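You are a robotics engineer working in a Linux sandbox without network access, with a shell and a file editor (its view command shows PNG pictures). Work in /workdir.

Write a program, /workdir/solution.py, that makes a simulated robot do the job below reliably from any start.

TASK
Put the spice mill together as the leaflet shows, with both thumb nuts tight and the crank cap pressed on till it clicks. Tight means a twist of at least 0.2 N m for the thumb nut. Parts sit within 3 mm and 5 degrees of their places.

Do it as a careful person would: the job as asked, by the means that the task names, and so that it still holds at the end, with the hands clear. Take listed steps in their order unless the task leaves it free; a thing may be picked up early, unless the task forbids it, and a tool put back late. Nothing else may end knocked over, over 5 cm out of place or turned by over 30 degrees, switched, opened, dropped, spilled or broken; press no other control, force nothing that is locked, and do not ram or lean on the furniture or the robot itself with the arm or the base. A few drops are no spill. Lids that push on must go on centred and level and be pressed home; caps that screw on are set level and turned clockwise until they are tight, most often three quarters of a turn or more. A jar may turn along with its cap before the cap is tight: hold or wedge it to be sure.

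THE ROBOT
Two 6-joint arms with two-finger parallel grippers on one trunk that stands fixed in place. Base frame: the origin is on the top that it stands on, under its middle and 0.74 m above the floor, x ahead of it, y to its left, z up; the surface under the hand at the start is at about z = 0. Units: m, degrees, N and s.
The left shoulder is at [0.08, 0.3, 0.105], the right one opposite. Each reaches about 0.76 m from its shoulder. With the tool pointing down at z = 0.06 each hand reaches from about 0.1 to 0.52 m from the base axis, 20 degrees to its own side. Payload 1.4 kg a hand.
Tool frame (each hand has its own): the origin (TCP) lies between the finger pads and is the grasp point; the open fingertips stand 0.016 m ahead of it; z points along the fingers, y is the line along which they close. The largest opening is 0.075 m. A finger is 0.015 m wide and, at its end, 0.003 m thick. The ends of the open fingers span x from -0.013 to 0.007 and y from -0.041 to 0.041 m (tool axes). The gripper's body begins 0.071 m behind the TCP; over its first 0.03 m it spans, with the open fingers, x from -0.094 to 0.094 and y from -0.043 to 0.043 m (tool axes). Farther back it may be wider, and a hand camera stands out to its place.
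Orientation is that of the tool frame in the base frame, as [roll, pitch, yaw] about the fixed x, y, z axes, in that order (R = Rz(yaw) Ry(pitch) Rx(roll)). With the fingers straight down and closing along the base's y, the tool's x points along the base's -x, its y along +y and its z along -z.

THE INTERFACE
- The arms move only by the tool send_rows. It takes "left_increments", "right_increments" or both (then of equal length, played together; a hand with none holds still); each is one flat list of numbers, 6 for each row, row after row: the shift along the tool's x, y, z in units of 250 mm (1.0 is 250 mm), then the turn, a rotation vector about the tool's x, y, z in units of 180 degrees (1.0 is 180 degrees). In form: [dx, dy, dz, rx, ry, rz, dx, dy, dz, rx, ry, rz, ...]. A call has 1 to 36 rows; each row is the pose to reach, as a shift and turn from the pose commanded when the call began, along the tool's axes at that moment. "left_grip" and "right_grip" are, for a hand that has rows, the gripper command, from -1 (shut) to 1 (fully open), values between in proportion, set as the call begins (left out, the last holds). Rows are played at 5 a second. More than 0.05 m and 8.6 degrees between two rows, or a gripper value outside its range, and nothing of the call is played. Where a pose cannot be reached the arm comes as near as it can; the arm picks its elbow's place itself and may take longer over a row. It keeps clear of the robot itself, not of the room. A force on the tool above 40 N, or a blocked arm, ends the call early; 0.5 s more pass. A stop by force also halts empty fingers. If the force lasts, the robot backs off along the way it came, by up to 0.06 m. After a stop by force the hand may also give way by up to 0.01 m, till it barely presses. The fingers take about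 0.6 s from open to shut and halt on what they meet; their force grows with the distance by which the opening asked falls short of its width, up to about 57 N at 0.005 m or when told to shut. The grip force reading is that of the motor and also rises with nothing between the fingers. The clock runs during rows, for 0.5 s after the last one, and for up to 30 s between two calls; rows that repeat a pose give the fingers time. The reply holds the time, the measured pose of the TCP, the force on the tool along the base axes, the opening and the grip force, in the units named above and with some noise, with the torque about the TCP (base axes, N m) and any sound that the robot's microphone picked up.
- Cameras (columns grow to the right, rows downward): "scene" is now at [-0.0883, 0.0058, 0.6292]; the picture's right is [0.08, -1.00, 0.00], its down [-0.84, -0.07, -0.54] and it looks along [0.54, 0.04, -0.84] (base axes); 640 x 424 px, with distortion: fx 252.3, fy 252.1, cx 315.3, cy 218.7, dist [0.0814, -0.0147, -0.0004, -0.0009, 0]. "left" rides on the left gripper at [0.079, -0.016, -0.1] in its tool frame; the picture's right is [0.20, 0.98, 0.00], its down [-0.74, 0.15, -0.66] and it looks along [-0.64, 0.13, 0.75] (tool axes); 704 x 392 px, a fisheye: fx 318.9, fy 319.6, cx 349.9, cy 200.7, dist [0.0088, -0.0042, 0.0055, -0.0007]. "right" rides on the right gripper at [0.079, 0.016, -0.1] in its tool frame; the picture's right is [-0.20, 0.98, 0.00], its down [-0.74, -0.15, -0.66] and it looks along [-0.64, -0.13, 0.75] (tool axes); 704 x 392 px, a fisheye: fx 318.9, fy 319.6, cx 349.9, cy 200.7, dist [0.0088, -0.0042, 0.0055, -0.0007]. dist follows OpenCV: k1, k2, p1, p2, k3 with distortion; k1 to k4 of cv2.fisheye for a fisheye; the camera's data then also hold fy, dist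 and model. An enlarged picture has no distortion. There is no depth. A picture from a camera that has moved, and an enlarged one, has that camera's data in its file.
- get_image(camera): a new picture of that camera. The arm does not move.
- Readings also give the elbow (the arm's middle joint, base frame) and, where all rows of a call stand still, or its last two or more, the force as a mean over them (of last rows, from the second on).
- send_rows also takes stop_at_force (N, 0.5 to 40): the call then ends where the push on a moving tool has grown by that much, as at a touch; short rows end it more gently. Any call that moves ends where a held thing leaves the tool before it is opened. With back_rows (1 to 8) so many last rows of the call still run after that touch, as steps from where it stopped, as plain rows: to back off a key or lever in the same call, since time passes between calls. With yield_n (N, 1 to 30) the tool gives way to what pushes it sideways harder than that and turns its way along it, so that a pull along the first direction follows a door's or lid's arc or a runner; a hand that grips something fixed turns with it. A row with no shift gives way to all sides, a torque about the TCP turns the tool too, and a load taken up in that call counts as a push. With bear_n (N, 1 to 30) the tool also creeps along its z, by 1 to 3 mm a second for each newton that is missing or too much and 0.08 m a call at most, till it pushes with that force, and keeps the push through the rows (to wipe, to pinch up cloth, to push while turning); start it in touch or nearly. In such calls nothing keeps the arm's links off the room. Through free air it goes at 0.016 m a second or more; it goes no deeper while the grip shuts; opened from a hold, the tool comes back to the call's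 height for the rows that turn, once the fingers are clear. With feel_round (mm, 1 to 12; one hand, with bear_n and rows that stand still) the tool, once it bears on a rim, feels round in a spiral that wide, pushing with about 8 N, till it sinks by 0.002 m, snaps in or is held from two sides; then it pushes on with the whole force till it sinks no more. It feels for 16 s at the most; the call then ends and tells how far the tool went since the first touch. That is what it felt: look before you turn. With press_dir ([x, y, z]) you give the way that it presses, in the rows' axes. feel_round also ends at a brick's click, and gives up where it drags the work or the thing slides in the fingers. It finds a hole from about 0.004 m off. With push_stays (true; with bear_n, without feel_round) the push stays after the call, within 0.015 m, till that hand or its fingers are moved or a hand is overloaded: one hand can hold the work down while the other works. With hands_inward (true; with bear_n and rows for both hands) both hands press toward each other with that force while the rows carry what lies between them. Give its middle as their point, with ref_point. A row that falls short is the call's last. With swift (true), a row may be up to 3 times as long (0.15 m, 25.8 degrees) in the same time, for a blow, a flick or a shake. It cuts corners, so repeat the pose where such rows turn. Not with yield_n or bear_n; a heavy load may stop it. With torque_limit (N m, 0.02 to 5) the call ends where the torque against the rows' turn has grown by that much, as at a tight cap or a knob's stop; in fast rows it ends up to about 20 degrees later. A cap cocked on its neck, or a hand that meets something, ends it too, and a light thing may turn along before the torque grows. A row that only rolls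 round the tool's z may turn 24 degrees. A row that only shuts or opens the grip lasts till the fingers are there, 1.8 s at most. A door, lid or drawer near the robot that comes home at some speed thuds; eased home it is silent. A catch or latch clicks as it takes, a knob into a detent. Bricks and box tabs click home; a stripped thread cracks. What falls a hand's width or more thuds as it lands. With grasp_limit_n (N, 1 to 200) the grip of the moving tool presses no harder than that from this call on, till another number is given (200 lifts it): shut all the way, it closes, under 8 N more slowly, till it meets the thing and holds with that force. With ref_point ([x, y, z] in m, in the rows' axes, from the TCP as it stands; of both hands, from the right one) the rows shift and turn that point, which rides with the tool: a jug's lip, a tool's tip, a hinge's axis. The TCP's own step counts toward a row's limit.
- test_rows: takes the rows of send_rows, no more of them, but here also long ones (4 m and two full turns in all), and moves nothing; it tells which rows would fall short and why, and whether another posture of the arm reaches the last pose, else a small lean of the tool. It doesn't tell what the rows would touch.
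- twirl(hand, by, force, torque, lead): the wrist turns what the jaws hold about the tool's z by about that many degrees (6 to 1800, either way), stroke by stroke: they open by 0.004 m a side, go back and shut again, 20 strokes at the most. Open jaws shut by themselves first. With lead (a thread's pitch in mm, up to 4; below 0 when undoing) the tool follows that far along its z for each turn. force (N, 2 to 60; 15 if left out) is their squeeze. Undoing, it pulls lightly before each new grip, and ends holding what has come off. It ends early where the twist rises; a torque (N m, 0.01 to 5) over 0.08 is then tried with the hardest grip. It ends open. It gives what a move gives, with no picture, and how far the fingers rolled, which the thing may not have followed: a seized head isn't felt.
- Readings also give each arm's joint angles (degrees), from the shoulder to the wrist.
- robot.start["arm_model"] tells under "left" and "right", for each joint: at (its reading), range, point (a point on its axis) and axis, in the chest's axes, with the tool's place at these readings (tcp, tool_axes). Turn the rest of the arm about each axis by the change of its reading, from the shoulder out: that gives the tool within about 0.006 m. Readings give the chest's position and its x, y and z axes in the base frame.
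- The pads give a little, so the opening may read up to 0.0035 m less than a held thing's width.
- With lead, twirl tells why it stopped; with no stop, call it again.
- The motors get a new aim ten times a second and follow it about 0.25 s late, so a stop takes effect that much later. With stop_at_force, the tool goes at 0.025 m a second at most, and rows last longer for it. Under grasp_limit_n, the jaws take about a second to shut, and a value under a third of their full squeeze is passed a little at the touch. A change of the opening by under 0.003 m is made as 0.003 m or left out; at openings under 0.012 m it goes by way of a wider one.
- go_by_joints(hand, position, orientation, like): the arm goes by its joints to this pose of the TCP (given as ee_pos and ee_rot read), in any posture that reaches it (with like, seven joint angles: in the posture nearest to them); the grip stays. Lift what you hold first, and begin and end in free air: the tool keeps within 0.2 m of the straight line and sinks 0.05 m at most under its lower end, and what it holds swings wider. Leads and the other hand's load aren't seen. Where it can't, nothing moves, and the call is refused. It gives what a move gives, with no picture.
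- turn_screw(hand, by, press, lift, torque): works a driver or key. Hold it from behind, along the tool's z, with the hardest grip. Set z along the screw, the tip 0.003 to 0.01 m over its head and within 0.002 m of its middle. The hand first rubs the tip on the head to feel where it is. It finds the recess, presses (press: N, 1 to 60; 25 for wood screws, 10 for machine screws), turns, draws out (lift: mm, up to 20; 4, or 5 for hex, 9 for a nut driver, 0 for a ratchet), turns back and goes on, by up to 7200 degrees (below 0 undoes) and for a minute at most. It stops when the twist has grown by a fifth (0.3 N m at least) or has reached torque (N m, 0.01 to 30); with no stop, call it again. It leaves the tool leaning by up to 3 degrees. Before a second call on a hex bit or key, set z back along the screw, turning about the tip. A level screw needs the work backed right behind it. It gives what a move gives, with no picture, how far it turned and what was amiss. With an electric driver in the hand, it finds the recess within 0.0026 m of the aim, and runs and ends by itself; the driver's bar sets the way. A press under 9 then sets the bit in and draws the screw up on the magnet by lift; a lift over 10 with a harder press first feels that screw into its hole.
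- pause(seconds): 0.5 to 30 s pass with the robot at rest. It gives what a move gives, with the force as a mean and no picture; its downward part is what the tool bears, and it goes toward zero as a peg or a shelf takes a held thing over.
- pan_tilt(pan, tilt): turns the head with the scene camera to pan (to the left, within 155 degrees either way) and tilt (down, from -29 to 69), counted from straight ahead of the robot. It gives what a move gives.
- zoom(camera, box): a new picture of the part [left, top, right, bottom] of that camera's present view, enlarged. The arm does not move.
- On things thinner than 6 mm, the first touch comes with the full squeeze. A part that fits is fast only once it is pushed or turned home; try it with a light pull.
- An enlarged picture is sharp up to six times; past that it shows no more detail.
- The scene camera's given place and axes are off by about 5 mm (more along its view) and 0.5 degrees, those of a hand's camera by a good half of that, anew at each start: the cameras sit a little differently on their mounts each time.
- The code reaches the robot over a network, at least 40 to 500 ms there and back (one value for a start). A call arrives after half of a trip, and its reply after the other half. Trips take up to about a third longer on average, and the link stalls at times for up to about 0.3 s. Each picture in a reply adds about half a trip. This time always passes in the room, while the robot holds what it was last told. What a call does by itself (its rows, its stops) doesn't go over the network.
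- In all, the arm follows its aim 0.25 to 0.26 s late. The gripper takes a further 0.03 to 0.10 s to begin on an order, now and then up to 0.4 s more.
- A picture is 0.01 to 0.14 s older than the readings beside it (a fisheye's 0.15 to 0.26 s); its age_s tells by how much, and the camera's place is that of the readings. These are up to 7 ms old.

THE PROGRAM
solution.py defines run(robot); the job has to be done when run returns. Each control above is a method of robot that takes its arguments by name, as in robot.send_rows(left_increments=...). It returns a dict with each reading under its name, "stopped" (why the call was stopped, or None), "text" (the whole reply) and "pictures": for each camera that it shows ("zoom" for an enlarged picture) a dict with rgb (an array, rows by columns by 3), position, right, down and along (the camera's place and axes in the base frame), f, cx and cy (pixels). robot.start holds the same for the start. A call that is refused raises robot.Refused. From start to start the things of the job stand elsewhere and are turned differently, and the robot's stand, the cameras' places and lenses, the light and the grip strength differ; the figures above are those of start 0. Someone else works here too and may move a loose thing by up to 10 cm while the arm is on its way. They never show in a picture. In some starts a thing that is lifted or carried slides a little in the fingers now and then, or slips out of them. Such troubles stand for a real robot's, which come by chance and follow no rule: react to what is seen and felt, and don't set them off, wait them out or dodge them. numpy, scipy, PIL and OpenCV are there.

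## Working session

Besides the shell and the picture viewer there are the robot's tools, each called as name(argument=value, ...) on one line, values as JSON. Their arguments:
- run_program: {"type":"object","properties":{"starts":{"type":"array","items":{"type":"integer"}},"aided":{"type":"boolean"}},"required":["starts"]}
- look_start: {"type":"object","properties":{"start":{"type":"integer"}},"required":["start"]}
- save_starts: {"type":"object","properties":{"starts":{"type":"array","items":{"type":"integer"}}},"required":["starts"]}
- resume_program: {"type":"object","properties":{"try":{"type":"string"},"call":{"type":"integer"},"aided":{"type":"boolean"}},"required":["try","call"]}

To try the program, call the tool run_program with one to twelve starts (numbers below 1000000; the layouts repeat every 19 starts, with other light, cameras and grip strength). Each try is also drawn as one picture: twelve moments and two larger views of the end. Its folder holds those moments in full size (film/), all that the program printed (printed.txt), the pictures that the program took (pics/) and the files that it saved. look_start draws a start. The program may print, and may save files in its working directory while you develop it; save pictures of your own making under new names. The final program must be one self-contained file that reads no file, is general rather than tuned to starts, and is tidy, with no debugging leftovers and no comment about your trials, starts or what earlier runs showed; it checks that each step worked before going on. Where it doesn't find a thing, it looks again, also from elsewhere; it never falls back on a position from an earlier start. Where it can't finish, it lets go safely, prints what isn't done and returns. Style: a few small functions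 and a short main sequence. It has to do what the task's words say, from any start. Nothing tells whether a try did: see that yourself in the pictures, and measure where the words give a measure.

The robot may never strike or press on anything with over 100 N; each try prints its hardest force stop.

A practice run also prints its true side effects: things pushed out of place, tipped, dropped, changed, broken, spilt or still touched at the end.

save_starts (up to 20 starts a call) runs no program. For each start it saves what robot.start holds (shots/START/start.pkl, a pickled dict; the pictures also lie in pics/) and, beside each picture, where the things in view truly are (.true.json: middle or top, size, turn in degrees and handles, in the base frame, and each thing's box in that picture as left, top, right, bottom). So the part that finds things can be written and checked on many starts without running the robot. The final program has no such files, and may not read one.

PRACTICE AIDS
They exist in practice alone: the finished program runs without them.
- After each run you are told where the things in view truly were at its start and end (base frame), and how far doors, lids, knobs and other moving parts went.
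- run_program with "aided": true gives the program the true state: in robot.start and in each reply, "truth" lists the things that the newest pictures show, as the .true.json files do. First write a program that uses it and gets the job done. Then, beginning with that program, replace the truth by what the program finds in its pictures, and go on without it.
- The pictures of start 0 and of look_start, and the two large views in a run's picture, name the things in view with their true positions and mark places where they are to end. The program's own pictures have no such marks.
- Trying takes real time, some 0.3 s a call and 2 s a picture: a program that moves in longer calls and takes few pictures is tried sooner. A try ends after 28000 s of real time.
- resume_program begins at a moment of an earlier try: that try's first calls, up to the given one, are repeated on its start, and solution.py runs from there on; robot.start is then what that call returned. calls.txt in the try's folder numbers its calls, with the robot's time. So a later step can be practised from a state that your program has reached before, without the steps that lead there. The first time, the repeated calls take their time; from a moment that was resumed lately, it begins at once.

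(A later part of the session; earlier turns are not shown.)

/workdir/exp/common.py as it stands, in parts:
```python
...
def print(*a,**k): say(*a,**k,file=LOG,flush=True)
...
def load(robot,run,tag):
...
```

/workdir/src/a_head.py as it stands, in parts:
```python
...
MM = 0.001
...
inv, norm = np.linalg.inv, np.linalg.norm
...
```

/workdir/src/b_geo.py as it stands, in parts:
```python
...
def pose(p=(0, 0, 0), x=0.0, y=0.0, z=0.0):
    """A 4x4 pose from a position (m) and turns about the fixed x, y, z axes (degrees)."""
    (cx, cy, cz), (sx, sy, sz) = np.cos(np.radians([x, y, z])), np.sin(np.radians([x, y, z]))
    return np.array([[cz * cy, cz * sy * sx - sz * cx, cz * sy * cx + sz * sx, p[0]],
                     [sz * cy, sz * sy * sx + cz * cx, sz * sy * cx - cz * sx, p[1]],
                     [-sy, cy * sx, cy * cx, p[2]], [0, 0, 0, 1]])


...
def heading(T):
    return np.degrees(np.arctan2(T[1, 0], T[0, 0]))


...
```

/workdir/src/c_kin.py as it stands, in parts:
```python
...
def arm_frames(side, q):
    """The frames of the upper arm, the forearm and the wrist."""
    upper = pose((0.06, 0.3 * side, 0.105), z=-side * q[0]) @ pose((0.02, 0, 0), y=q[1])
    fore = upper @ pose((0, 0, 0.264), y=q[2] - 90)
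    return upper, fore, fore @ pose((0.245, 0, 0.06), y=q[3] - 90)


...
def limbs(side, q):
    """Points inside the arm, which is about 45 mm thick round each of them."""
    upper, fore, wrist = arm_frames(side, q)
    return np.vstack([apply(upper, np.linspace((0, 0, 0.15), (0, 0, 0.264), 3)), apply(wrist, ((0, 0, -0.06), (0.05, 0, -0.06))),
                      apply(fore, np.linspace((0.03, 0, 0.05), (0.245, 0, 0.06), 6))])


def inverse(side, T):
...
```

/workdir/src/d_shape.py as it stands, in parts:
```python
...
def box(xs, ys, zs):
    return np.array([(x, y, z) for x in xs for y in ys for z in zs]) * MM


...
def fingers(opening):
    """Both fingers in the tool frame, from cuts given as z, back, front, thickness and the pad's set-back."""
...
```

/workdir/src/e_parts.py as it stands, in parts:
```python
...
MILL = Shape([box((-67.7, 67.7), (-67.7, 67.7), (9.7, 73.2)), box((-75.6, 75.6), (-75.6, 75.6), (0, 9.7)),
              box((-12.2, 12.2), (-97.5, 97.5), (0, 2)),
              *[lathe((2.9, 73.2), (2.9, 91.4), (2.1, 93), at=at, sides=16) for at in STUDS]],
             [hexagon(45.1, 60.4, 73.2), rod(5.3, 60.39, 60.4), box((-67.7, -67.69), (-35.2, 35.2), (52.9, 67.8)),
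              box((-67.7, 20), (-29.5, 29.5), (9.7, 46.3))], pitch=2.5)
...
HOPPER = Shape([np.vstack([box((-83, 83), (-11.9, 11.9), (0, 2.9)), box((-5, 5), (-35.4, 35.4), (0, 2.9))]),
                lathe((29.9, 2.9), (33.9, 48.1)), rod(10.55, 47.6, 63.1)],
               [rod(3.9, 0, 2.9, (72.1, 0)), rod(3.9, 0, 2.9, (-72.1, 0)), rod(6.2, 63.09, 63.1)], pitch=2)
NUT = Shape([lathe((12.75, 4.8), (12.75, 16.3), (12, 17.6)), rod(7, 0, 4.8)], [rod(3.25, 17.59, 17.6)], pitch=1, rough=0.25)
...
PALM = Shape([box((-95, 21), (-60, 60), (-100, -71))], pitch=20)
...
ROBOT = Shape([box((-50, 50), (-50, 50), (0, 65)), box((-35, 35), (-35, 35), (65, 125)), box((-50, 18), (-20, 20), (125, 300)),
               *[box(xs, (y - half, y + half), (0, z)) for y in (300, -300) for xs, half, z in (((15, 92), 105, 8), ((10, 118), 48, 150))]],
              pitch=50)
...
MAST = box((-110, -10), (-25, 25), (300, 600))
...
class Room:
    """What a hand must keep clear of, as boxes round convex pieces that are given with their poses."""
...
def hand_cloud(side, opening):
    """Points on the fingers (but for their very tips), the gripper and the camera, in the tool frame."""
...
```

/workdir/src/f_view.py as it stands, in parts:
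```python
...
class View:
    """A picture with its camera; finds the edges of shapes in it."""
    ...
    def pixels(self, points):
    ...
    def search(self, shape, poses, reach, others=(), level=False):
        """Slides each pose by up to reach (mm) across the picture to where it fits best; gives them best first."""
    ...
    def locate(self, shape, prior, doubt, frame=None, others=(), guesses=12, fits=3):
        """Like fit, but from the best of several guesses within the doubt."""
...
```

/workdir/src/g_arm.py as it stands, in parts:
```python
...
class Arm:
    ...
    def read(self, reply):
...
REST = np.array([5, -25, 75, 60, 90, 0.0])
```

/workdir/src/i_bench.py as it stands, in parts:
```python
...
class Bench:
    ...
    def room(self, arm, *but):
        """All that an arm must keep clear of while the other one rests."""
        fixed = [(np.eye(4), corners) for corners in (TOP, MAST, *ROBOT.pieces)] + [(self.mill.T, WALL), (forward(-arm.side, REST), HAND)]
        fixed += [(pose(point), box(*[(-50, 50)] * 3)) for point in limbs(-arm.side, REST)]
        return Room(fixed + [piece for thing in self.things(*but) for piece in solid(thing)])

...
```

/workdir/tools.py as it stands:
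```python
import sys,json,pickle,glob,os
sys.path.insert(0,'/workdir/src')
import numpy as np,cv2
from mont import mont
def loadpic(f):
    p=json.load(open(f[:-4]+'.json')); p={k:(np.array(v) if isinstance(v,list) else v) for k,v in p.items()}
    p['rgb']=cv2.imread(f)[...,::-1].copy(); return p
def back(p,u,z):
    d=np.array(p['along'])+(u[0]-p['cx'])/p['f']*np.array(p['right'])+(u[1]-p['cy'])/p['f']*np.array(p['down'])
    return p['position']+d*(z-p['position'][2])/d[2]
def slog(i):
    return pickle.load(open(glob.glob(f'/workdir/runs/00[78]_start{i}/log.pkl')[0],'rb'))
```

```bash
cd /workdir && grep -E "stroke|end|open|BIAS|swing|STOP|Mishap|confirm" runs/046_start2/log.txt | cut -c1-200 | head -130
```

```text
  BIAS grasp thumb nut 0.84 along -1.06 of 139 [-1.16  0.71  0.43] in tool [ 0.33  1.91 10.52]
swing [(6.5, 'right', 0, 330, 15), (8.0, 'right', 0, 315, 30), (9.5, 'right', 0, 315, 45), (11.0, 'right', 0, 0, 60), (12.5, 'right', 0, 345, 75)]
  BIAS last thumb nut 0.77 along -6.23 of 138 [-0.93 -0.52  8.04] in tool [ 1.68 -0.26  2.97]
  BIAS first thumb nut 0.75 along -6.89 of 135 [-0.99 -1.13  7.45] in tool [3.77 1.28 1.  ]
end-last [-0.76 -2.04 -3.12 -0.35  0.67 -0.18]
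  stroke 0 [ 0.18 -1.27 -0.62  0.07 -0.08 -0.22] [-0.22 -1.17 -0.7   0.03  0.05 -0.21] hand -6.5 (0.092, 49.0) (0.092, 43.0)
     end [ 1.22  1.85  6.36  0.36 -1.62  1.07] 25.3
     open [ 1.31  1.83  6.26  0.34 -1.56  0.58]
  stroke 1 [ 0.55  0.87 -0.58 -0.02 -0.14 -0.08] [ 0.68  0.61 -0.55  0.06 -0.22  0.01] hand -6.5 (0.092, -97.0) (0.092, -104.0)
     end [ 1.2  -0.15  6.41 -0.13 -1.4   1.12] 25.4
     open [ 0.88 -0.42  4.72 -0.16 -1.27  0.23]
  stroke 2 [ 0.6   0.89  0.31  0.01 -0.36  0.17] [ 1.15  1.    0.18  0.01 -0.38  0.36] hand -6.7 (0.091, 116.0) (0.091, 109.0)
     end [ 1.01 -0.31  6.67 -0.03 -1.5   1.1 ] 25.6
     open [ 1.77 -0.62  6.38 -0.08 -1.4  -0.22]
  stroke 3 [ 0.18 -0.14 -0.71  0.13  0.18 -0.43] [ 1.57  0.05 -0.56  0.1  -0.18 -0.55] hand -6.7 (0.091, -32.0) (0.091, -38.0)
     end [ 1.4   1.48  6.63  0.08 -1.09  1.43] 25.6
     open [ 0.72  1.07  5.04  0.05 -0.87  0.45]
  stroke 4 [ 0.64  1.29 -0.29  0.01 -0.37  0.01] [ 1.23  0.53 -0.43  0.   -0.4   0.  ] hand -6.6 (0.09, -179.0) (0.09, 174.0)
     end [ 1.21 -0.55  6.39 -0.14 -1.52  0.81] 25.4
     open [ 1.46 -0.64  6.27 -0.07 -1.47  0.11]
  stroke 5 [-1.21 -0.72 -0.75  0.11  0.38 -0.35] [-0.17 -1.35 -0.47  0.1   0.26 -0.36] hand -6.9 (0.09, 29.0) (0.09, 20.0)
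     end [ 1.26  1.41  6.45  0.17 -1.4   1.3 ] 24.6
     open [ 1.64  1.37  6.26  0.14 -1.28  0.31]
  stroke 6 [-1.1   0.03  0.26  0.42  0.31 -0.35] [ 0.27 -0.4   0.11  0.44  0.06 -0.37] hand -6.6 (0.09, -121.0) (0.09, -128.0)
     end [ 1.09  0.79  7.14  0.07 -1.59  1.29] 24.6
     open [ 1.08  0.8   6.25  0.03 -1.39  0.11]
  stroke 7 [-0.2  -0.64 -0.36  0.06  0.34 -0.72] [ 1.24 -0.47 -0.35  0.12  0.04 -0.73] hand -6.5 (0.089, 93.0) (0.089, 87.0)
     end [ 1.31  1.67  6.66  0.08 -1.48  1.6 ] 24.6
     open [ 0.64  1.1   5.18  0.03 -1.19  0.22]
  stroke 8 [-0.64 -0.6  -0.55 -0.6   0.05  0.19] [-0.03 -1.13 -0.51 -0.78 -0.06  0.28] hand -6.7 (0.089, -49.0) (0.089, -56.0)
     end [ 1.48  0.77  6.38 -0.21 -1.35  1.51] 24.6
     open [ 1.29 -0.18  4.49 -0.25 -1.14  0.33]
  stroke 9 [-0.42  0.22 -0.35  0.04  0.1   0.19] [ 0.03  0.41 -0.35  0.11 -0.1   0.38] hand -6.7 (0.088, 166.0) (0.088, 160.0)
     end [ 1.41  0.54  6.54 -0.12 -1.28  1.42] 24.6
     open [ 0.52 -0.74  4.77 -0.15 -0.95  0.35]
  stroke 10 [-0.31 -0.24  0.35 -0.11 -0.19 -0.02] [ 0.31 -0.11  0.07 -0.08 -0.28 -0.09] hand -6.5 (0.088, 22.0) (0.088, 16.0)
     end [ 1.36  0.36  7.17 -0.04 -1.52  0.9 ] 24.6
     open [ 1.09  0.29  6.67 -0.07 -1.47  0.31]
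  stroke 11 [-0.69  0.02 -0.44  0.37  0.22 -0.46] [ 0.37 -0.31 -0.29  0.44  0.05 -0.47] hand -6.7 (0.088, -123.0) (0.088, -129.0)
     end [ 1.45  0.62  6.62 -0.13 -1.4   1.22] 24.6
     open [ 0.42  0.01  4.78 -0.26 -1.09  0.34]
  stroke 12 [-1.17 -1.25  0.38  0.33  0.36 -0.55] [-0.38 -0.84  0.42  0.36  0.19 -0.47] hand -6.5 (0.087, 94.0) (0.087, 87.0)
     end [ 1.21  1.5   8.13  0.17 -1.5   1.29] 24.6
     open [ 0.44  1.37  4.94  0.13 -1.3   0.11]
  stroke 13 [-0.17  0.49 -0.01 -0.09  0.06  0.19] [ 0.24  0.38 -0.39 -0.06 -0.    0.38] hand -6.3 (0.087, -49.0) (0.087, -55.0)
     end [ 0.93  0.28  7.59 -0.02 -1.39  1.31] 24.299999999999997
     open [ 1.14 -0.28  5.72 -0.17 -1.28  0.13]
  stroke 14 [ 0.69 -0.12 -1.37  0.08 -0.07 -0.31] [ 0.73  0.24 -1.31  0.07 -0.09 -0.12] hand -6.7 (0.086, 166.0) (0.086, 160.0)
     end [ 1.44 -0.27  5.8  -0.32 -1.6   3.71] 24.6
     open [ 3.06 -0.76  5.21 -0.26 -1.65  0.41]
  stroke 15 [ 0.26  0.48 -0.84 -0.11 -0.18 -0.02] [ 0.4   0.77 -0.72 -0.08 -0.26 -0.03] hand -3.7 (0.086, 23.0) (0.086, 22.0)
  stroke 16 [ 0.39 -1.42 -0.44 -0.32  0.09  0.33] [ 1.1  -0.96 -0.31 -0.24 -0.11  0.12] hand -3.8 (0.086, 22.0) (0.086, 22.0)
  stroke 17 [-0.75 -1.59 -0.38 -0.37  0.06 -0.31] [ 0.09 -1.87 -0.24 -0.34 -0.09 -0.12] hand -4.1 (0.086, 22.0) (0.086, 21.0)
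  confirm thumb nut True [-0.06 -0.87  1.15 -1.39 -0.57  0.1 ]
  BIAS seat thumb nut 0.74 along -1.50 of 169 [-0.21 -0.8   1.35] in tool [-0.83 -2.   44.23]
  BIAS grasp thumb nut 0.91 along 0.07 of 136 [ 0.19 -0.06  0.14] in tool [-1.7   0.28 13.04]
swing [(6.5, 'left', 16, 315, 15), (8.0, 'left', 24, 300, 30), (9.5, 'left', 24, 300, 45), (11.0, 'left', 24, 300, 60), (7.6, 'left', 24, 300, 75), (6.5, 'right', 0, 120, 15), (8.0, 'right', 0, 135, 3
  BIAS last thumb nut 0.83 along -3.83 of 132 [-0.2   0.72  6.41] in tool [-1.85  0.71  3.81]
  BIAS first thumb nut 0.85 along -3.77 of 134 [-0.13  0.11  6.84] in tool [ 0.55 -1.37  8.27]
end-last [-0.03  1.77 -0.85  0.99 -0.13  0.01]
  stroke 0 [ 0.86  0.69 -1.5   0.75  0.09  0.74] [ 0.28  0.46 -1.55  0.7   0.18  0.72] hand -6.4 (0.092, -22.0) (0.092, -28.0)
     end [ 0.69 -1.13 -5.55  0.11  0.42  0.47] 25.4
     open [ 0.31 -0.26 -2.68  0.3   0.51  0.29]
  stroke 1 [ 0.17  0.2  -2.65  0.38  0.13  0.49] [ 0.    0.27 -2.71  0.43  0.21  0.51] hand -6.8 (0.092, -143.0) (0.092, -150.0)
     end [ 0.73 -0.71 -6.86  0.35  0.25  0.48] 24.6
     open [ 0.47  0.48 -3.89  0.39  0.24 -0.23]
  stroke 2 [-0.34 -0.09  0.04  0.03  0.05 -0.09] [-1.07  0.13 -0.3   0.24  0.13 -0.41] hand -6.9 (0.091, 96.0) (0.091, 90.0)
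     end [ 1.2  -0.2  -4.4  -0.06  0.2   0.81] 25.1
     open [ 0.98  0.06  0.88 -0.11  0.25  0.2 ]
  stroke 3 [-0.53 -0.15 -1.31  0.39  0.51 -0.58] [-1.    0.13 -1.37  0.54  0.57 -0.82] hand -6.7 (0.091, -19.0) (0.091, -26.0)
     end [ 0.94 -0.5  -5.37  0.4   0.32  0.54] 25.8
     open [ 0.57  0.18 -3.39  0.46  0.18 -0.12]
  stroke 4 [-0.37 -0.41  0.7  -0.04  0.27 -0.09] [-0.36  0.44  0.74  0.1   0.34 -0.03] hand -6.6 (0.091, -137.0) (0.091, -144.0)
     end [ 1.26 -0.32 -3.16  0.35  0.25  0.58] 25.0
     open [ 1.47 -0.41 -3.05  0.14  0.08 -0.1 ]
  stroke 5 [-0.08  0.16  1.84  0.02  0.06  0.05] [-0.83  0.35  1.27  0.22  0.24  0.12] hand -6.6 (0.09, 102.0) (0.09, 98.0)
     end [ 1.09 -0.03 -2.74  0.3   0.17  0.63] 24.6
     open [ 0.33 -0.18 -2.56  0.    0.4  -0.09]
  stroke 6 [-1.38  1.34  1.41  0.44 -0.04 -0.51] [-0.39  0.15  1.05  0.15 -0.18 -0.52] hand -6.7 (0.09, -14.0) (0.09, -20.0)
     end [ 0.82 -0.29 -2.97 -0.12 -0.08  0.44] 25.4
     open [-0.59  0.97 -0.24  0.11  0.21 -0.14]
  stroke 7 [ 0.05  0.09  2.34  0.17 -0.01 -0.52] [ 0.15  0.08  2.04  0.17 -0.01 -0.52] hand -6.9 (0.09, -131.0) (0.09, -139.0)
     end [ 0.37 -1.35 -1.83 -0.11  0.46  0.41] 25.4
     open [-1.39  1.08 -1.92  0.4   0.78 -0.25]
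  stroke 8 [ 0.25  0.28  2.36 -0.03 -0.03  0.24] [-0.19  0.35  2.34 -0.06  0.07  0.23] hand -6.5 (0.089, 108.0) (0.089, 102.0)
     end [ 0.77 -0.48 -1.9  -0.13  0.25  0.6 ] 24.6
     open [ 0.08  0.56  1.65  0.04  0.26 -0.35]
  stroke 9 [-1.46  1.56 -1.03  0.9   0.23  0.31] [-0.05  0.34 -0.77  0.5   0.    0.46] hand -6.8 (0.089, -11.0) (0.089, -18.0)
     end [ 0.68 -0.13 -4.86  0.4  -0.1  -0.39] 25.3
     open [-1.    1.84 -2.03  0.8   0.29 -0.65]
  stroke 10 [ 1.07  0.73  2.22  0.21 -0.42 -0.47] [ 1.17  0.18  1.93  0.12 -0.41 -0.51] hand -6.9 (0.089, -130.0) (0.089, -137.0)
     end [-0.1  -1.77 -2.09 -0.23  0.11  0.29] 25.4
     open [-1.93  1.39  0.01  0.41  0.44 -0.42]
  stroke 11 [-0.17  0.57 -0.28  0.06  0.11 -0.03] [-0.69  0.28 -0.78  0.06  0.11 -0.03] hand -7.2 (0.088, 111.0) (0.088, 103.0)
     end [ 0.56 -0.23 -5.18  0.61  0.07  0.09] 24.6
     open [-1.76  3.46 -2.99  1.23  0.54 -0.66]
  stroke 12 [-0.68  0.94  0.43  0.27  0.39  0.24] [0.27 0.02 0.52 0.02 0.23 0.35] hand -7.3 (0.088, -9.0) (0.088, -15.0)
     end [ 0.66 -0.37 -3.36  0.27  0.09 -0.04] 24.6
     open [-1.98  2.92 -3.36  0.96  0.51 -0.68]
  stroke 13 [ 0.39  0.03  1.32  0.36 -0.04 -0.84] [ 0.29  0.13  1.32  0.36 -0.04 -0.84] hand -6.9 (0.088, -123.0) (0.088, -129.0)
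     end [ 0.15 -0.7  -2.83  0.13  0.08  0.11] 25.4
     open [-2.3   3.    0.45  0.72  0.68 -0.69]
  stroke 14 [-0.05  0.08  1.39  0.14  0.11  0.41] [-0.2  -0.21  1.4   0.05  0.12  0.37] hand -6.9 (0.087, 120.0) (0.087, 113.0)
     end [ 0.53 -0.56 -2.67  0.45  0.19  0.18] 25.4
     open [-2.08  3.67 -1.4   1.25  0.75 -0.55]
  stroke 15 [ 0.41  0.56 -0.22  0.37 -0.01 -0.65] [ 0.34  0.63 -0.17  0.52 -0.11 -0.88] hand -6.7 (0.087, -1.0) (0.087, -8.0)
     end [ 0.48 -0.16 -4.06  0.55  0.    0.23] 24.6
     open [-3.61  3.94 -3.71  1.27  0.96 -0.64]
  stroke 16 [ 0.22  1.01  1.1  -0.23 -0.04  1.17] [ 0.31  0.6   1.11 -0.33 -0.03  1.33] hand -7.2 (0.087, -120.0) (0.087, -127.0)
     end [ 0.47 -0.31 -3.42  0.01  0.06 -0.06] 25.4
     open [-2.89  4.18 -1.49  1.05  1.   -0.5 ]
  stroke 17 [-0.96 -0.52  1.48  0.21  0.33 -1.24] [-1.47  0.24  1.67  0.4   0.3  -1.47] hand -6.6 (0.086, 120.0) (0.086, 113.0)
     end [ 0.75  0.28 -2.32  0.43 -0.14  0.62] 25.4
     open [-3.57  4.2   0.32  1.08  0.86 -0.56]
  stroke 18 [ 0.11 -0.36  1.84 -0.07 -0.05 -0.17] [-0.03  0.3   1.67  0.11  0.02 -0.2 ] hand -7.2 (0.086, 1.0) (0.086, -7.0)
     end [-0.46 -1.5  -1.04 -0.22  0.44 -0.15] 25.0
     open [-3.92  4.    0.71  0.89  1.11 -0.61]
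  stroke 19 [ 0.13 -0.15  3.08  0.1   0.34 -0.69] [-0.66  0.69  2.64  0.3   0.42 -0.91] hand -6.0 (0.086, -56.0) (0.086, -56.0)
  stroke 20 [-0.65  1.42 -0.61  0.5   0.91  0.08] [-0.19  0.14 -0.75  0.12  0.85  0.03] hand -6.1 (0.086, -56.0) (0.086, -56.0)
  stroke 21 [-1.11  0.71 -0.87 -0.11  0.23 -0.01] [-1.01  0.71 -1.51 -0.17  0.15  0.07] hand -6.2 (0.086, -56.0) (0.086, -56.0)
  confirm thumb nut True [ 0.25  0.09  0.74 -0.8  -0.67 -0.04]
  BIAS seat thumb nut 0.81 along -0.10 of 169 [0.35 0.24 0.58] in tool [-4.32 -5.27 50.4 ]
```

```bash
cd /workdir && cat dev.py && cat > tmp/kn0.py <<'EOF'
import pickle,cv2,numpy as np,sys
ims=[]
for k in (4,5):
    d=pickle.load(open(f'/workdir/runs/{sys.argv[1]}/knurl{k}.pkl','rb'))
    ims.append(np.hstack([cv2.resize(s['pic']['rgb'][...,::-1],(330,330)) for s in (*d[5],*d[-1])]))
    print(d[0][0]['pic']['rgb'].shape)
cv2.imwrite('/workdir/tmp/a.png',np.vstack(ims))
EOF
rm -f tmp/a.png; python3 tmp/kn0.py 046_start2
```

```text
import sys; sys.path.insert(0,'/workdir')
from tools import *
import time
DEBUG=False
for f in sorted(glob.glob('/workdir/src/[a-g]*_*.py')): exec(open(f).read())
np.set_printoptions(precision=2,suppress=True,linewidth=180)
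def draw(v,shape,T,others=(),im=None,s=1,col=(0,255,0)):
    if im is None: im=cv2.resize(v.rgb[...,::-1],None,fx=s,fy=s,interpolation=cv2.INTER_CUBIC).copy()
    p,uv,n=v.edges(shape,T,others,most=3000)
    if len(uv):
      o,t=v.match(uv,n,1.5)
      for u,tt in zip(uv,t): cv2.circle(im,tuple(int(x) for x in ((u+.5)*s-.5)*16),int(16*1.0),col if tt>.3 else (0,0,255),-1,cv2.LINE_AA,4)
    return im
NAME={'mill drawer':'drawer','ring burr':'ring','burr spindle':'spindle','brass hopper':'hopper','mill crank':'crank','thumb nut':'nut','crank cap':'cap'}
def truepose(t):
    n=NAME[t['name']]; c=t['centre']; T=pose((c[0],c[1],t['foot_top_z'][0]),z=t['yaw'])
    if n=='drawer': return T@pose(z=90)@pose((-0.031,0,0))
    if n=='ring': return T@pose(z=90)
    if n=='crank': return T@pose((-0.0355,0,0))
    return T
(704, 704, 3)
(704, 704, 3)
```

View /workdir/tmp/a.png

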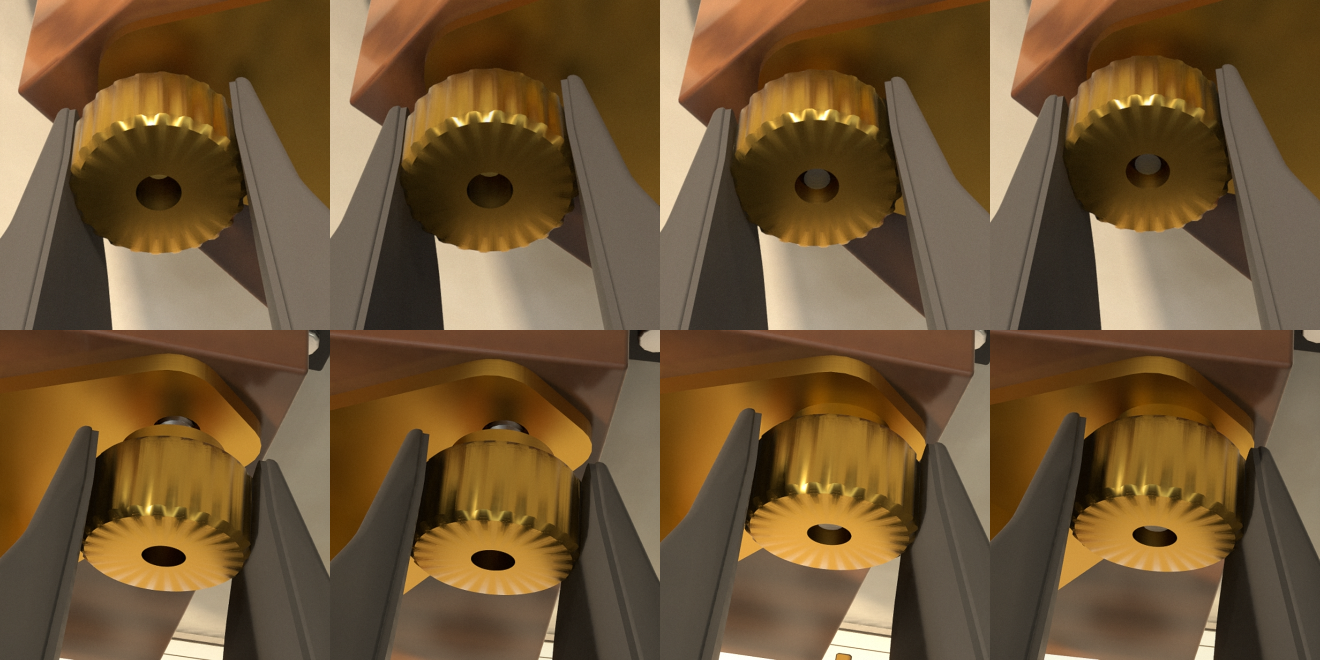

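```bash
cd /workdir && cat > tmp/kn1.py <<'EOF'
exec(open('/workdir/dev.py').read())
import pickle
RINGS=np.array([(12.75,8),(12.75,11),(12.75,14),(12.6,16.3),(12.3,17),(11.5,17.6),(10.5,17.6)])
def strip(s,nutT):
    view=View(s['pic'],s['cam'],[(fingers(round(s['opening'])),s['T']),(PALM,s['T'])])
    others=[({'hopper':HOPPER,'mill':MILL}[n],T) for n,T in s['others']]
    T,share=view.locate(NUT,nutT,(2,2,3,0,0,0),others=others,guesses=1)
    d=view.eye-T[:3,3]; a=np.arctan2(d[1],d[0])+np.linspace(-1,1,150)
    pts=T[:3,3]+MM*np.array([np.c_[r*np.cos(a),r*np.sin(a),z+0*a] for r,z in RINGS])
    tone=np.log(cv2.remap(view.rgb,view.pixels(pts).astype(np.float32),None,cv2.INTER_LINEAR).sum(2)+20.)
    return T,share,a,np.gradient(tone,axis=1)*np.hanning(150)
for k in (4,5):
    d=pickle.load(open(f'/workdir/runs/{sys.argv[1]}/knurl{k}.pkl','rb'))
    T=d[0][0]['nut']; spec=0
    for A,B in d:
        T,s1,a1,t1=strip(A,T); T1=T; T,s2,a2,t2=strip(B,T)
        ks=np.arange(16,40); spec=spec+(abs(t1@np.exp(1j*np.outer(a1,ks)))**2).sum(0)
        out=[]
        for K in (24,):
            c1,c2=t1@np.exp(1j*K*a1),t2@np.exp(1j*K*a2); z=c2@c1.conj()
            print(f"{s1:.2f} {s2:.2f} z {T1[2,3]*1000:.1f} {T[2,3]*1000:.1f} turn {np.degrees(np.angle(z))/K:5.1f} coh {abs(z)/norm(c1)/norm(c2):.2f} true {(B['truth'][1]-A['truth'][1]+180)%360-180} hand {heading(B['T']@inv(A['T'])):.1f}",abs(c1))
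    print(dict(zip(ks.tolist(),spec.round(0).tolist())))
EOF
python3 tmp/kn1.py 046_start2
```

```text
0.78 0.80 z 83.5 82.9 turn  -6.6 coh 0.99 true -6.0 hand -6.5 [0.88 1.11 1.31 0.76 2.89 2.74 1.96]
0.83 0.80 z 83.4 82.7 turn  -6.5 coh 0.99 true -7.0 hand -6.5 [0.69 1.17 1.32 0.86 2.63 2.56 1.99]
0.80 0.80 z 83.2 82.6 turn  -6.7 coh 0.99 true -7.0 hand -6.7 [0.77 1.2  1.35 1.06 2.62 2.52 1.93]
0.78 0.76 z 82.6 81.9 turn  -6.7 coh 0.99 true -6.0 hand -6.7 [0.76 1.23 1.33 0.76 2.9  2.73 1.95]
0.79 0.78 z 82.2 81.8 turn  -6.8 coh 0.99 true -7.0 hand -6.6 [0.72 1.15 1.19 0.94 2.62 2.68 2.  ]
0.79 0.79 z 81.9 81.2 turn   6.0 coh 0.99 true -9.0 hand -6.9 [0.71 1.12 1.32 0.84 2.71 2.6  1.91]
0.82 0.80 z 81.3 80.7 turn  -6.6 coh 0.99 true -7.0 hand -6.6 [0.68 1.15 1.31 1.   2.72 2.62 1.74]
0.79 0.78 z 80.7 80.4 turn  -6.4 coh 0.99 true -6.0 hand -6.5 [0.62 1.11 1.28 0.88 2.75 2.64 1.84]
0.80 0.79 z 81.1 80.1 turn  -6.5 coh 0.99 true -7.0 hand -6.7 [0.6  1.13 1.28 1.02 2.41 2.58 1.9 ]
0.79 0.80 z 80.1 79.4 turn  -6.1 coh 0.99 true -6.0 hand -6.7 [0.61 1.05 1.25 0.9  2.64 2.7  1.92]
0.80 0.79 z 79.5 79.0 turn  -6.4 coh 0.99 true -6.0 hand -6.5 [0.65 1.12 1.28 1.05 2.61 2.59 2.05]
0.80 0.78 z 79.5 79.1 turn  -6.0 coh 0.99 true -6.0 hand -6.7 [0.58 1.12 1.28 1.08 2.45 2.66 1.93]
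0.79 0.79 z 79.1 78.6 turn  -6.5 coh 0.99 true -7.0 hand -6.5 [0.7  1.12 1.3  0.95 2.6  2.51 1.63]
0.79 0.80 z 78.0 78.2 turn  -6.2 coh 0.99 true -6.0 hand -6.3 [0.51 1.11 1.28 1.14 2.41 2.61 1.93]
0.76 0.77 z 78.3 77.2 turn  -5.8 coh 0.99 true -6.0 hand -6.7 [0.49 1.06 1.27 1.2  2.42 2.64 1.82]
0.82 0.80 z 77.8 77.4 turn  -0.8 coh 0.99 true -1.0 hand -3.7 [0.6  1.05 1.25 1.11 2.45 2.57 1.84]
0.80 0.78 z 78.9 77.2 turn  -0.7 coh 0.99 true 0.0 hand -3.8 [0.56 1.05 1.34 0.87 2.62 2.67 1.81]
0.79 0.80 z 78.3 77.3 turn  -0.6 coh 0.99 true -1.0 hand -4.1 [0.56 1.01 1.23 0.87 2.68 2.57 1.7 ]
{16: 48.0, 17: 96.0, 18: 166.0, 19: 249.0, 20: 325.0, 21: 376.0, 22: 398.0, 23: 400.0, 24: 388.0, 25: 356.0, 26: 294.0, 27: 213.0, 28: 136.0, 29: 85.0, 30: 64.0, 31: 57.0, 32: 49.0, 33: 36.0, 34: 21.0, 35: 11.0, 36: 6.0, 37: 7.0, 38: 12.0, 39: 21.0}
0.84 0.83 z 83.3 83.9 turn  -6.5 coh 0.98 true -6.0 hand -6.4 [0.57 0.54 0.83 1.21 4.51 4.66 2.61]
0.84 0.84 z 83.1 84.2 turn  -6.7 coh 0.99 true -7.0 hand -6.8 [0.55 0.56 1.05 1.06 4.14 4.66 2.71]
0.86 0.87 z 82.8 83.4 turn  -6.5 coh 0.98 true -6.0 hand -6.9 [0.57 0.54 0.99 1.12 4.02 4.78 2.64]
0.86 0.86 z 82.2 83.1 turn  -6.6 coh 0.99 true -7.0 hand -6.7 [0.56 0.44 1.08 1.08 4.13 4.71 2.69]
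0.88 0.88 z 81.9 82.8 turn  -6.8 coh 0.99 true -7.0 hand -6.6 [0.51 0.44 0.74 1.18 4.06 4.57 2.55]
0.87 0.88 z 82.0 82.5 turn  -4.1 coh 0.99 true -4.0 hand -6.6 [0.5  0.42 0.6  1.38 4.18 4.44 2.57]
0.86 0.86 z 81.7 82.2 turn  -6.5 coh 1.00 true -6.0 hand -6.7 [0.53 0.39 0.65 1.21 4.55 4.45 2.52]
0.88 0.84 z 81.0 81.6 turn  -7.1 coh 1.00 true -8.0 hand -6.9 [0.51 0.32 0.41 1.19 4.71 4.48 2.65]
0.88 0.85 z 80.8 81.4 turn  -6.6 coh 1.00 true -6.0 hand -6.5 [0.56 0.42 0.45 1.07 4.56 4.47 2.62]
0.88 0.86 z 80.7 81.1 turn  -6.4 coh 1.00 true -7.0 hand -6.8 [0.68 0.49 0.81 0.99 4.78 4.37 2.6 ]
0.88 0.86 z 80.3 81.0 turn  -6.9 coh 0.99 true -7.0 hand -6.9 [0.56 0.38 0.37 0.93 5.22 4.45 2.54]
0.87 0.86 z 80.4 80.6 turn   7.4 coh 0.99 true -8.0 hand -7.2 [0.6  0.37 0.81 0.91 4.87 4.61 2.64]
0.88 0.87 z 79.6 80.2 turn  -6.4 coh 1.00 true -6.0 hand -7.3 [0.56 0.49 0.35 0.98 4.82 4.43 2.69]
0.89 0.87 z 79.1 79.9 turn  -6.7 coh 1.00 true -6.0 hand -6.9 [0.56 0.46 0.5  0.81 5.15 4.35 2.51]
0.89 0.88 z 78.6 79.6 turn  -7.1 coh 0.99 true -7.0 hand -6.9 [0.54 0.42 0.48 0.75 5.16 4.3  2.47]
0.88 0.87 z 78.7 79.4 turn  -6.7 coh 0.99 true -7.0 hand -6.7 [0.5  0.37 0.43 1.21 4.76 4.36 2.54]
0.88 0.88 z 78.7 78.9 turn  -7.0 coh 0.99 true -7.0 hand -7.2 [0.62 0.45 0.45 0.85 5.32 4.31 2.43]
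0.82 0.82 z 77.9 78.7 turn  -6.6 coh 0.99 true -7.0 hand -6.6 [0.53 0.35 0.36 1.18 4.54 4.28 2.51]
0.87 0.87 z 77.5 78.3 turn  -7.3 coh 1.00 true -8.0 hand -7.2 [0.61 0.46 0.38 0.65 5.03 4.44 2.57]
0.86 0.88 z 77.5 78.4 turn  -0.3 coh 1.00 true 0.0 hand -6.0 [0.59 0.46 0.36 1.   4.65 4.26 2.51]
0.88 0.86 z 77.4 78.3 turn  -0.0 coh 1.00 true 0.0 hand -6.1 [0.52 0.46 0.33 1.17 4.68 4.4  2.66]
0.82 0.88 z 77.8 78.5 turn   0.1 coh 1.00 true 0.0 hand -6.2 [0.54 0.47 0.64 0.92 4.6  4.36 2.52]
{16: 65.0, 17: 74.0, 18: 104.0, 19: 190.0, 20: 360.0, 21: 611.0, 22: 889.0, 23: 1089.0, 24: 1109.0, 25: 923.0, 26: 615.0, 27: 321.0, 28: 135.0, 29: 59.0, 30: 42.0, 31: 38.0, 32: 34.0, 33: 31.0, 34: 32.0, 35: 36.0, 36: 43.0, 37: 54.0, 38: 71.0, 39: 99.0}
```

```bash
cd /workdir && cat tmp/guard2.py; ls exp; cat exp/guard.py | head -60; cat tmp/p1.py
```

```text
from dev import *
exec(open('/workdir/src/h_plan.py').read())
import pickle,re,collections
out=pickle.load(open(glob.glob('runs/045*/guard.pkl')[0],'rb'))
def seg(P,a,b):
    a,b=np.array(a,float),np.array(b,float); t=np.clip((P-a)@(b-a)/((b-a)@(b-a)),0,1); return norm(P-a-t[:,None]*(b-a),axis=1).min()*1000
def cyl(P,xy,z0,z1):
    P=P[(P[:,2]>z0)&(P[:,2]<z1)]
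    return norm(P[:,:2]-xy,axis=1).min()*1000 if len(P) else 999
G=['fing','palm','body','cam','wrist','fore']; O=['t0-65','t65-125','t125-300','t300+','base0-60','base60-150','upper','obase','oupper']
@functools.cache
def groups(side,op):
    reach,camera=max(op/2+25,50),-16*side
    return [fingers(op).cloud]+[skin(c,10) for c in (box((-95, 15), (-reach, reach), (-100, -58)), box((-85, 0), (-40, 40), (-200, -100)),box((15, 96), (camera - 20, camera + 20), (-130, -82)))]
def D(side,op,T):
    q=inverse(side,T); L=limbs(side,q); up=arm_frames(side,q)[0]; ou=arm_frames(-side,REST)[0]
    gs=[apply(T,g) for g in groups(side,op)]+[L[3:5],np.linspace(L[5],L[-1],20)]
    return np.array([[cyl(P,(0,0),-1,.065),cyl(P,(0,0),.065,.125),cyl(P,(-.016,0),.125,.3),cyl(P,(-.04,0),.3,1),cyl(P,(.06,.3*side),-1,.06),cyl(P,(.06,.3*side),.06,.15),seg(P,up[:3,3],apply(up,(0,0,.264))) if k<5 else 999,cyl(P,(.06,-.3*side),-1,.15),seg(P,ou[:3,3],apply(ou,(0,0,.264)))] for k,P in enumerate(gs)])
bad=[];good=[]
for side,op,Ts,text in out:
    m=re.search(r'\(row (\d+): ([^;]*)',text)
    k=int(m[1])-1 if m else len(Ts)
    if k<5: continue
    good+=[D(side,op,T) for T in Ts[max(4,k-6):k]]
    if m and 'meet' in m[2]: bad.append(D(side,op,Ts[k]))
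good=np.array(good);bad=np.array(bad); lo=good.min(0)
print('      ',O)
for g,r in zip(G,lo): print(g.ljust(6),r.round())
ex=bad-lo; who=collections.defaultdict(list)
for e,b in zip(ex,bad):
    e=np.where(b>130,999,e)
    i,j=np.unravel_index(e.argmin(),e.shape); who[G[i],O[j]].append(round(b[i,j]))
for k,v in sorted(who.items()): print(k,len(v),sorted(v)[::max(1,len(v)//12)],max(v))
pickle.dump((good,bad),open('tmp/gd.pkl','wb'))
calib.py
close.py
common.py
e1.py
e10.py
e11.py
e12.py
e13.py
e14.py
e15.py
e2.py
e3.py
e4.py
e5.py
e6.py
e7.py
e8.py
e9.py
feel.py
fric.py
fric2.py
go.py
guard.py
knurl.py
survey.py
import re
def run(robot):
    arms=[Arm(robot,name) for name in ('left','right')]
    for arm in arms: arm.wake()
    rng=np.random.default_rng(1); out=[]
    for opening in (75,30):
      for arm in arms: arm.grip(opening); arm.jump(REST)
      n=0
      while n<(320 if opening==75 else 160):
        arm=arms[n%2]
        y,z,h,t=rng.uniform(-.3,.3),rng.uniform(.02,.12),rng.uniform(0,360),rng.choice([0,8,16,24,32,40,48])
        p0=np.array([.27,y+rng.uniform(-.05,.05),z]); p1=np.array([.03,y,z])
        Ts=[hand_down(p0+(p1-p0)*s,h,t) for s in np.linspace(0,1,31)]
        ok=[joint_room(arm,T)>1 for T in Ts]
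        k=ok.index(False) if False in ok else 31
        if k<10: continue
        Ts=Ts[:k]
        Ts=[forward(arm.side,q) for q in np.linspace(REST,inverse(arm.side,Ts[0]),6)[1:-1]]+Ts
        steps=[untwist(inv(arm.sent) @ T) / np.repeat([0.25, np.pi], 3) for T in Ts]
        try: r=robot.test_rows(**{arm.name+'_increments':np.ravel(steps).tolist()})
        except robot.Refused as e: continue
        out.append((arm.side,opening,Ts,r['text'])); n+=1
    pickle.dump(out,open('guard.pkl','wb'))
import sys; sys.path.insert(0,'/workdir')
from dev import *
import dev
G=vars(dev)
for f in sorted(glob.glob('/workdir/src/[h-k]*_*.py')): exec(open(f).read(),G)
src=open('/workdir/exp/common.py').read(); exec(src[src.index('NAME='):src.index('def show_truth')],G)
from dev import *
G['DEBUG']=1; G['snap']=lambda *a:''
class R:
    def __init__(s,i): s.start=pickle.load(open(f'/workdir/shots/{i}/start.pkl','rb'))
def layout(i):
    b=G['Bench'](R(i)); L=pickle.load(open(f'/workdir/tmp/lay{i}.pkl','rb')); truth=L.pop()
    for t,T in zip((b.mill,b.block,b.leaflet,*b.parts),L): t.T=T
    for p in b.parts:
        if p.T is None:
            c=[G['tpose'](x) for x in truth.values() if x['name']==p.name]
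            c=[T for T in c if all(norm(T[:2,3]-q.T[:2,3])>.03 for q in b.things())]
            if c: p.T=c[0]
            else: print('no truth for',p.name)
    return b
def take(b,arm,part,grip): arm.part=part
def set_down(b,arm,T): arm.part.T=T; arm.part=None
G['take']=take; G['set_down']=set_down
if __name__=='__main__':
  for i in map(int,sys.argv[1:]):
    t0=time.time(); b=layout(i); print('== layout',i,b.mill.T[:2,3])
    for part in b.parts:
        if part.T is None: continue
        try:
            if part is b.drawer:
                for p in b.parts[1:]:
                    if G['in_lane'](b,p): 
                        if p is b.spindle: print('SPINDLE IN LANE')
                        else: G['fetch'](b,p,aside=True)
                if G['in_lane'](b,b.block): print('BLOCK IN LANE')
            arm,seat=G['fetch'](b,part); arm.part=None
            if part in b.nuts:
                G['DEBUG']=0; r=G['widest_swing'](b,part); print('  swing',r[0].name,r[1:]); G['DEBUG']=1
        except G['Trouble'] as e: print('TROUBLE',e); seat=b.mill.T@part.seat
        part.T=seat@pose((0.035*(part is b.drawer),0,0)); part.fitted=True
    print('time',round(time.time()-t0),flush=True)
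```

```bash
cd /workdir && cat > tmp/guard3.py <<'EOF'
from dev import *
exec(open('/workdir/src/h_plan.py').read())
import pickle,re,collections
out=pickle.load(open(glob.glob('runs/045*/guard.pkl')[0],'rb'))
def gaps(room,T,points):
    frames = room.frames @ T.astype(np.float32)
    d=abs(frames[..., :3] @ points.T.astype(np.float32) + frames[..., 3:]) - room.halves[..., None]
    s=np.sqrt((np.maximum(d,0)**2).sum(1))+np.minimum(d.max(1),0)
    return s.min(1)/MM, s.argmin(1)
def model(side):
    P=[(np.eye(4),c) for c in (*ROBOT.pieces,MAST)]+[(pose(point), box(*[(-50, 50)] * 3)) for point in limbs(-side, REST)]
    return Room(P)
R={s:model(s) for s in (1,-1)}
UP=Room([(np.eye(4),box((-30,30),(-30,30),(0,264)))])
names=['t0','t1','t2','Lplate','Lbase','Rplate','Rbase','mast']+['o%d'%i for i in range(11)]
def D(side,op,T):
    q=inverse(side,T); c=hand_cloud(side,op)
    g,i=gaps(R[side],T,c); l,_=gaps(R[side],np.eye(4),limbs(side,q)); u,ui=gaps(UP,inv(arm_frames(side,q)[0])@T,c)
    n=[x.replace('L','own' if side>0 else 'oth').replace('R','oth' if side>0 else 'own') for x in names]
    return dict(zip(n+['limb_'+x for x in n]+['upper'],np.r_[g,l-45,u]))
bad=[];good=[]
for side,op,Ts,text in out:
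    m=re.search(r'\(row (\d+): ([^;]*)',text)
    k=int(m[1])-1 if m else len(Ts)
    if k<5: continue
    if m and 'meet' in m[2]: bad.append(D(side,op,Ts[k])); good.append(D(side,op,Ts[k-1]))
who=collections.defaultdict(list)
for b,g in zip(bad,good):
    k=min(b,key=b.get); who[k].append((round(b[k]),round(min(g.values()))))
for k,v in sorted(who.items()):
    a=np.array(v); print(k,len(v),'bad pct',np.percentile(a[:,0],[0,10,50,90,97,100]),'lastgood',np.percentile(a[:,1],[0,10,50,90,100]))
EOF
PYTHONPATH=$PYTHONPATH:/workdir python3 tmp/guard3.py
```

```text
limb_mast 6 bad pct [-50.  -48.  -43.  -20.  -19.3 -19. ] lastgood [-47.  -45.  -37.  -15.5 -13. ]
limb_o0 1 bad pct [-10. -10. -10. -10. -10. -10.] lastgood [-5. -5. -5. -5. -5.]
limb_t2 33 bad pct [-60.   -45.6  -24.    -8.4    7.12  10.  ] lastgood [-58.  -45.8 -20.   -3.4  15. ]
o0 2 bad pct [-12.   -10.6   -5.     0.6    1.58   2.  ] lastgood [-10.   -8.3  -1.5   5.3   7. ]
othbase 19 bad pct [-19.   -10.6   -3.    11.2   19.36  28.  ] lastgood [-13.   -9.4   0.   13.   29. ]
ownbase 127 bad pct [-25.   -19.4  -10.     0.4    4.22  28.  ] lastgood [-22.  -14.4  -6.    4.8  28. ]
ownplate 3 bad pct [16.   17.4  23.   28.6  29.58 30.  ] lastgood [19.  19.8 23.  28.6 30. ]
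t0 22 bad pct [-21.   -14.9  -10.    -6.    -3.04   2.  ] lastgood [-16.  -13.   -6.5  -1.   10. ]
t1 57 bad pct [-28.  -24.4 -16.   -8.6  -6.   -5. ] lastgood [-26.  -19.  -11.   -4.6   1. ]
t2 49 bad pct [-20.  -20.  -18.  -12.   -7.2  -4. ] lastgood [-20.  -19.2 -15.   -9.    1. ]
upper 7 bad pct [-12.   -10.8   -5.    -2.8   -1.54  -1.  ] lastgood [-10.   -7.   -3.    2.2   4. ]
```

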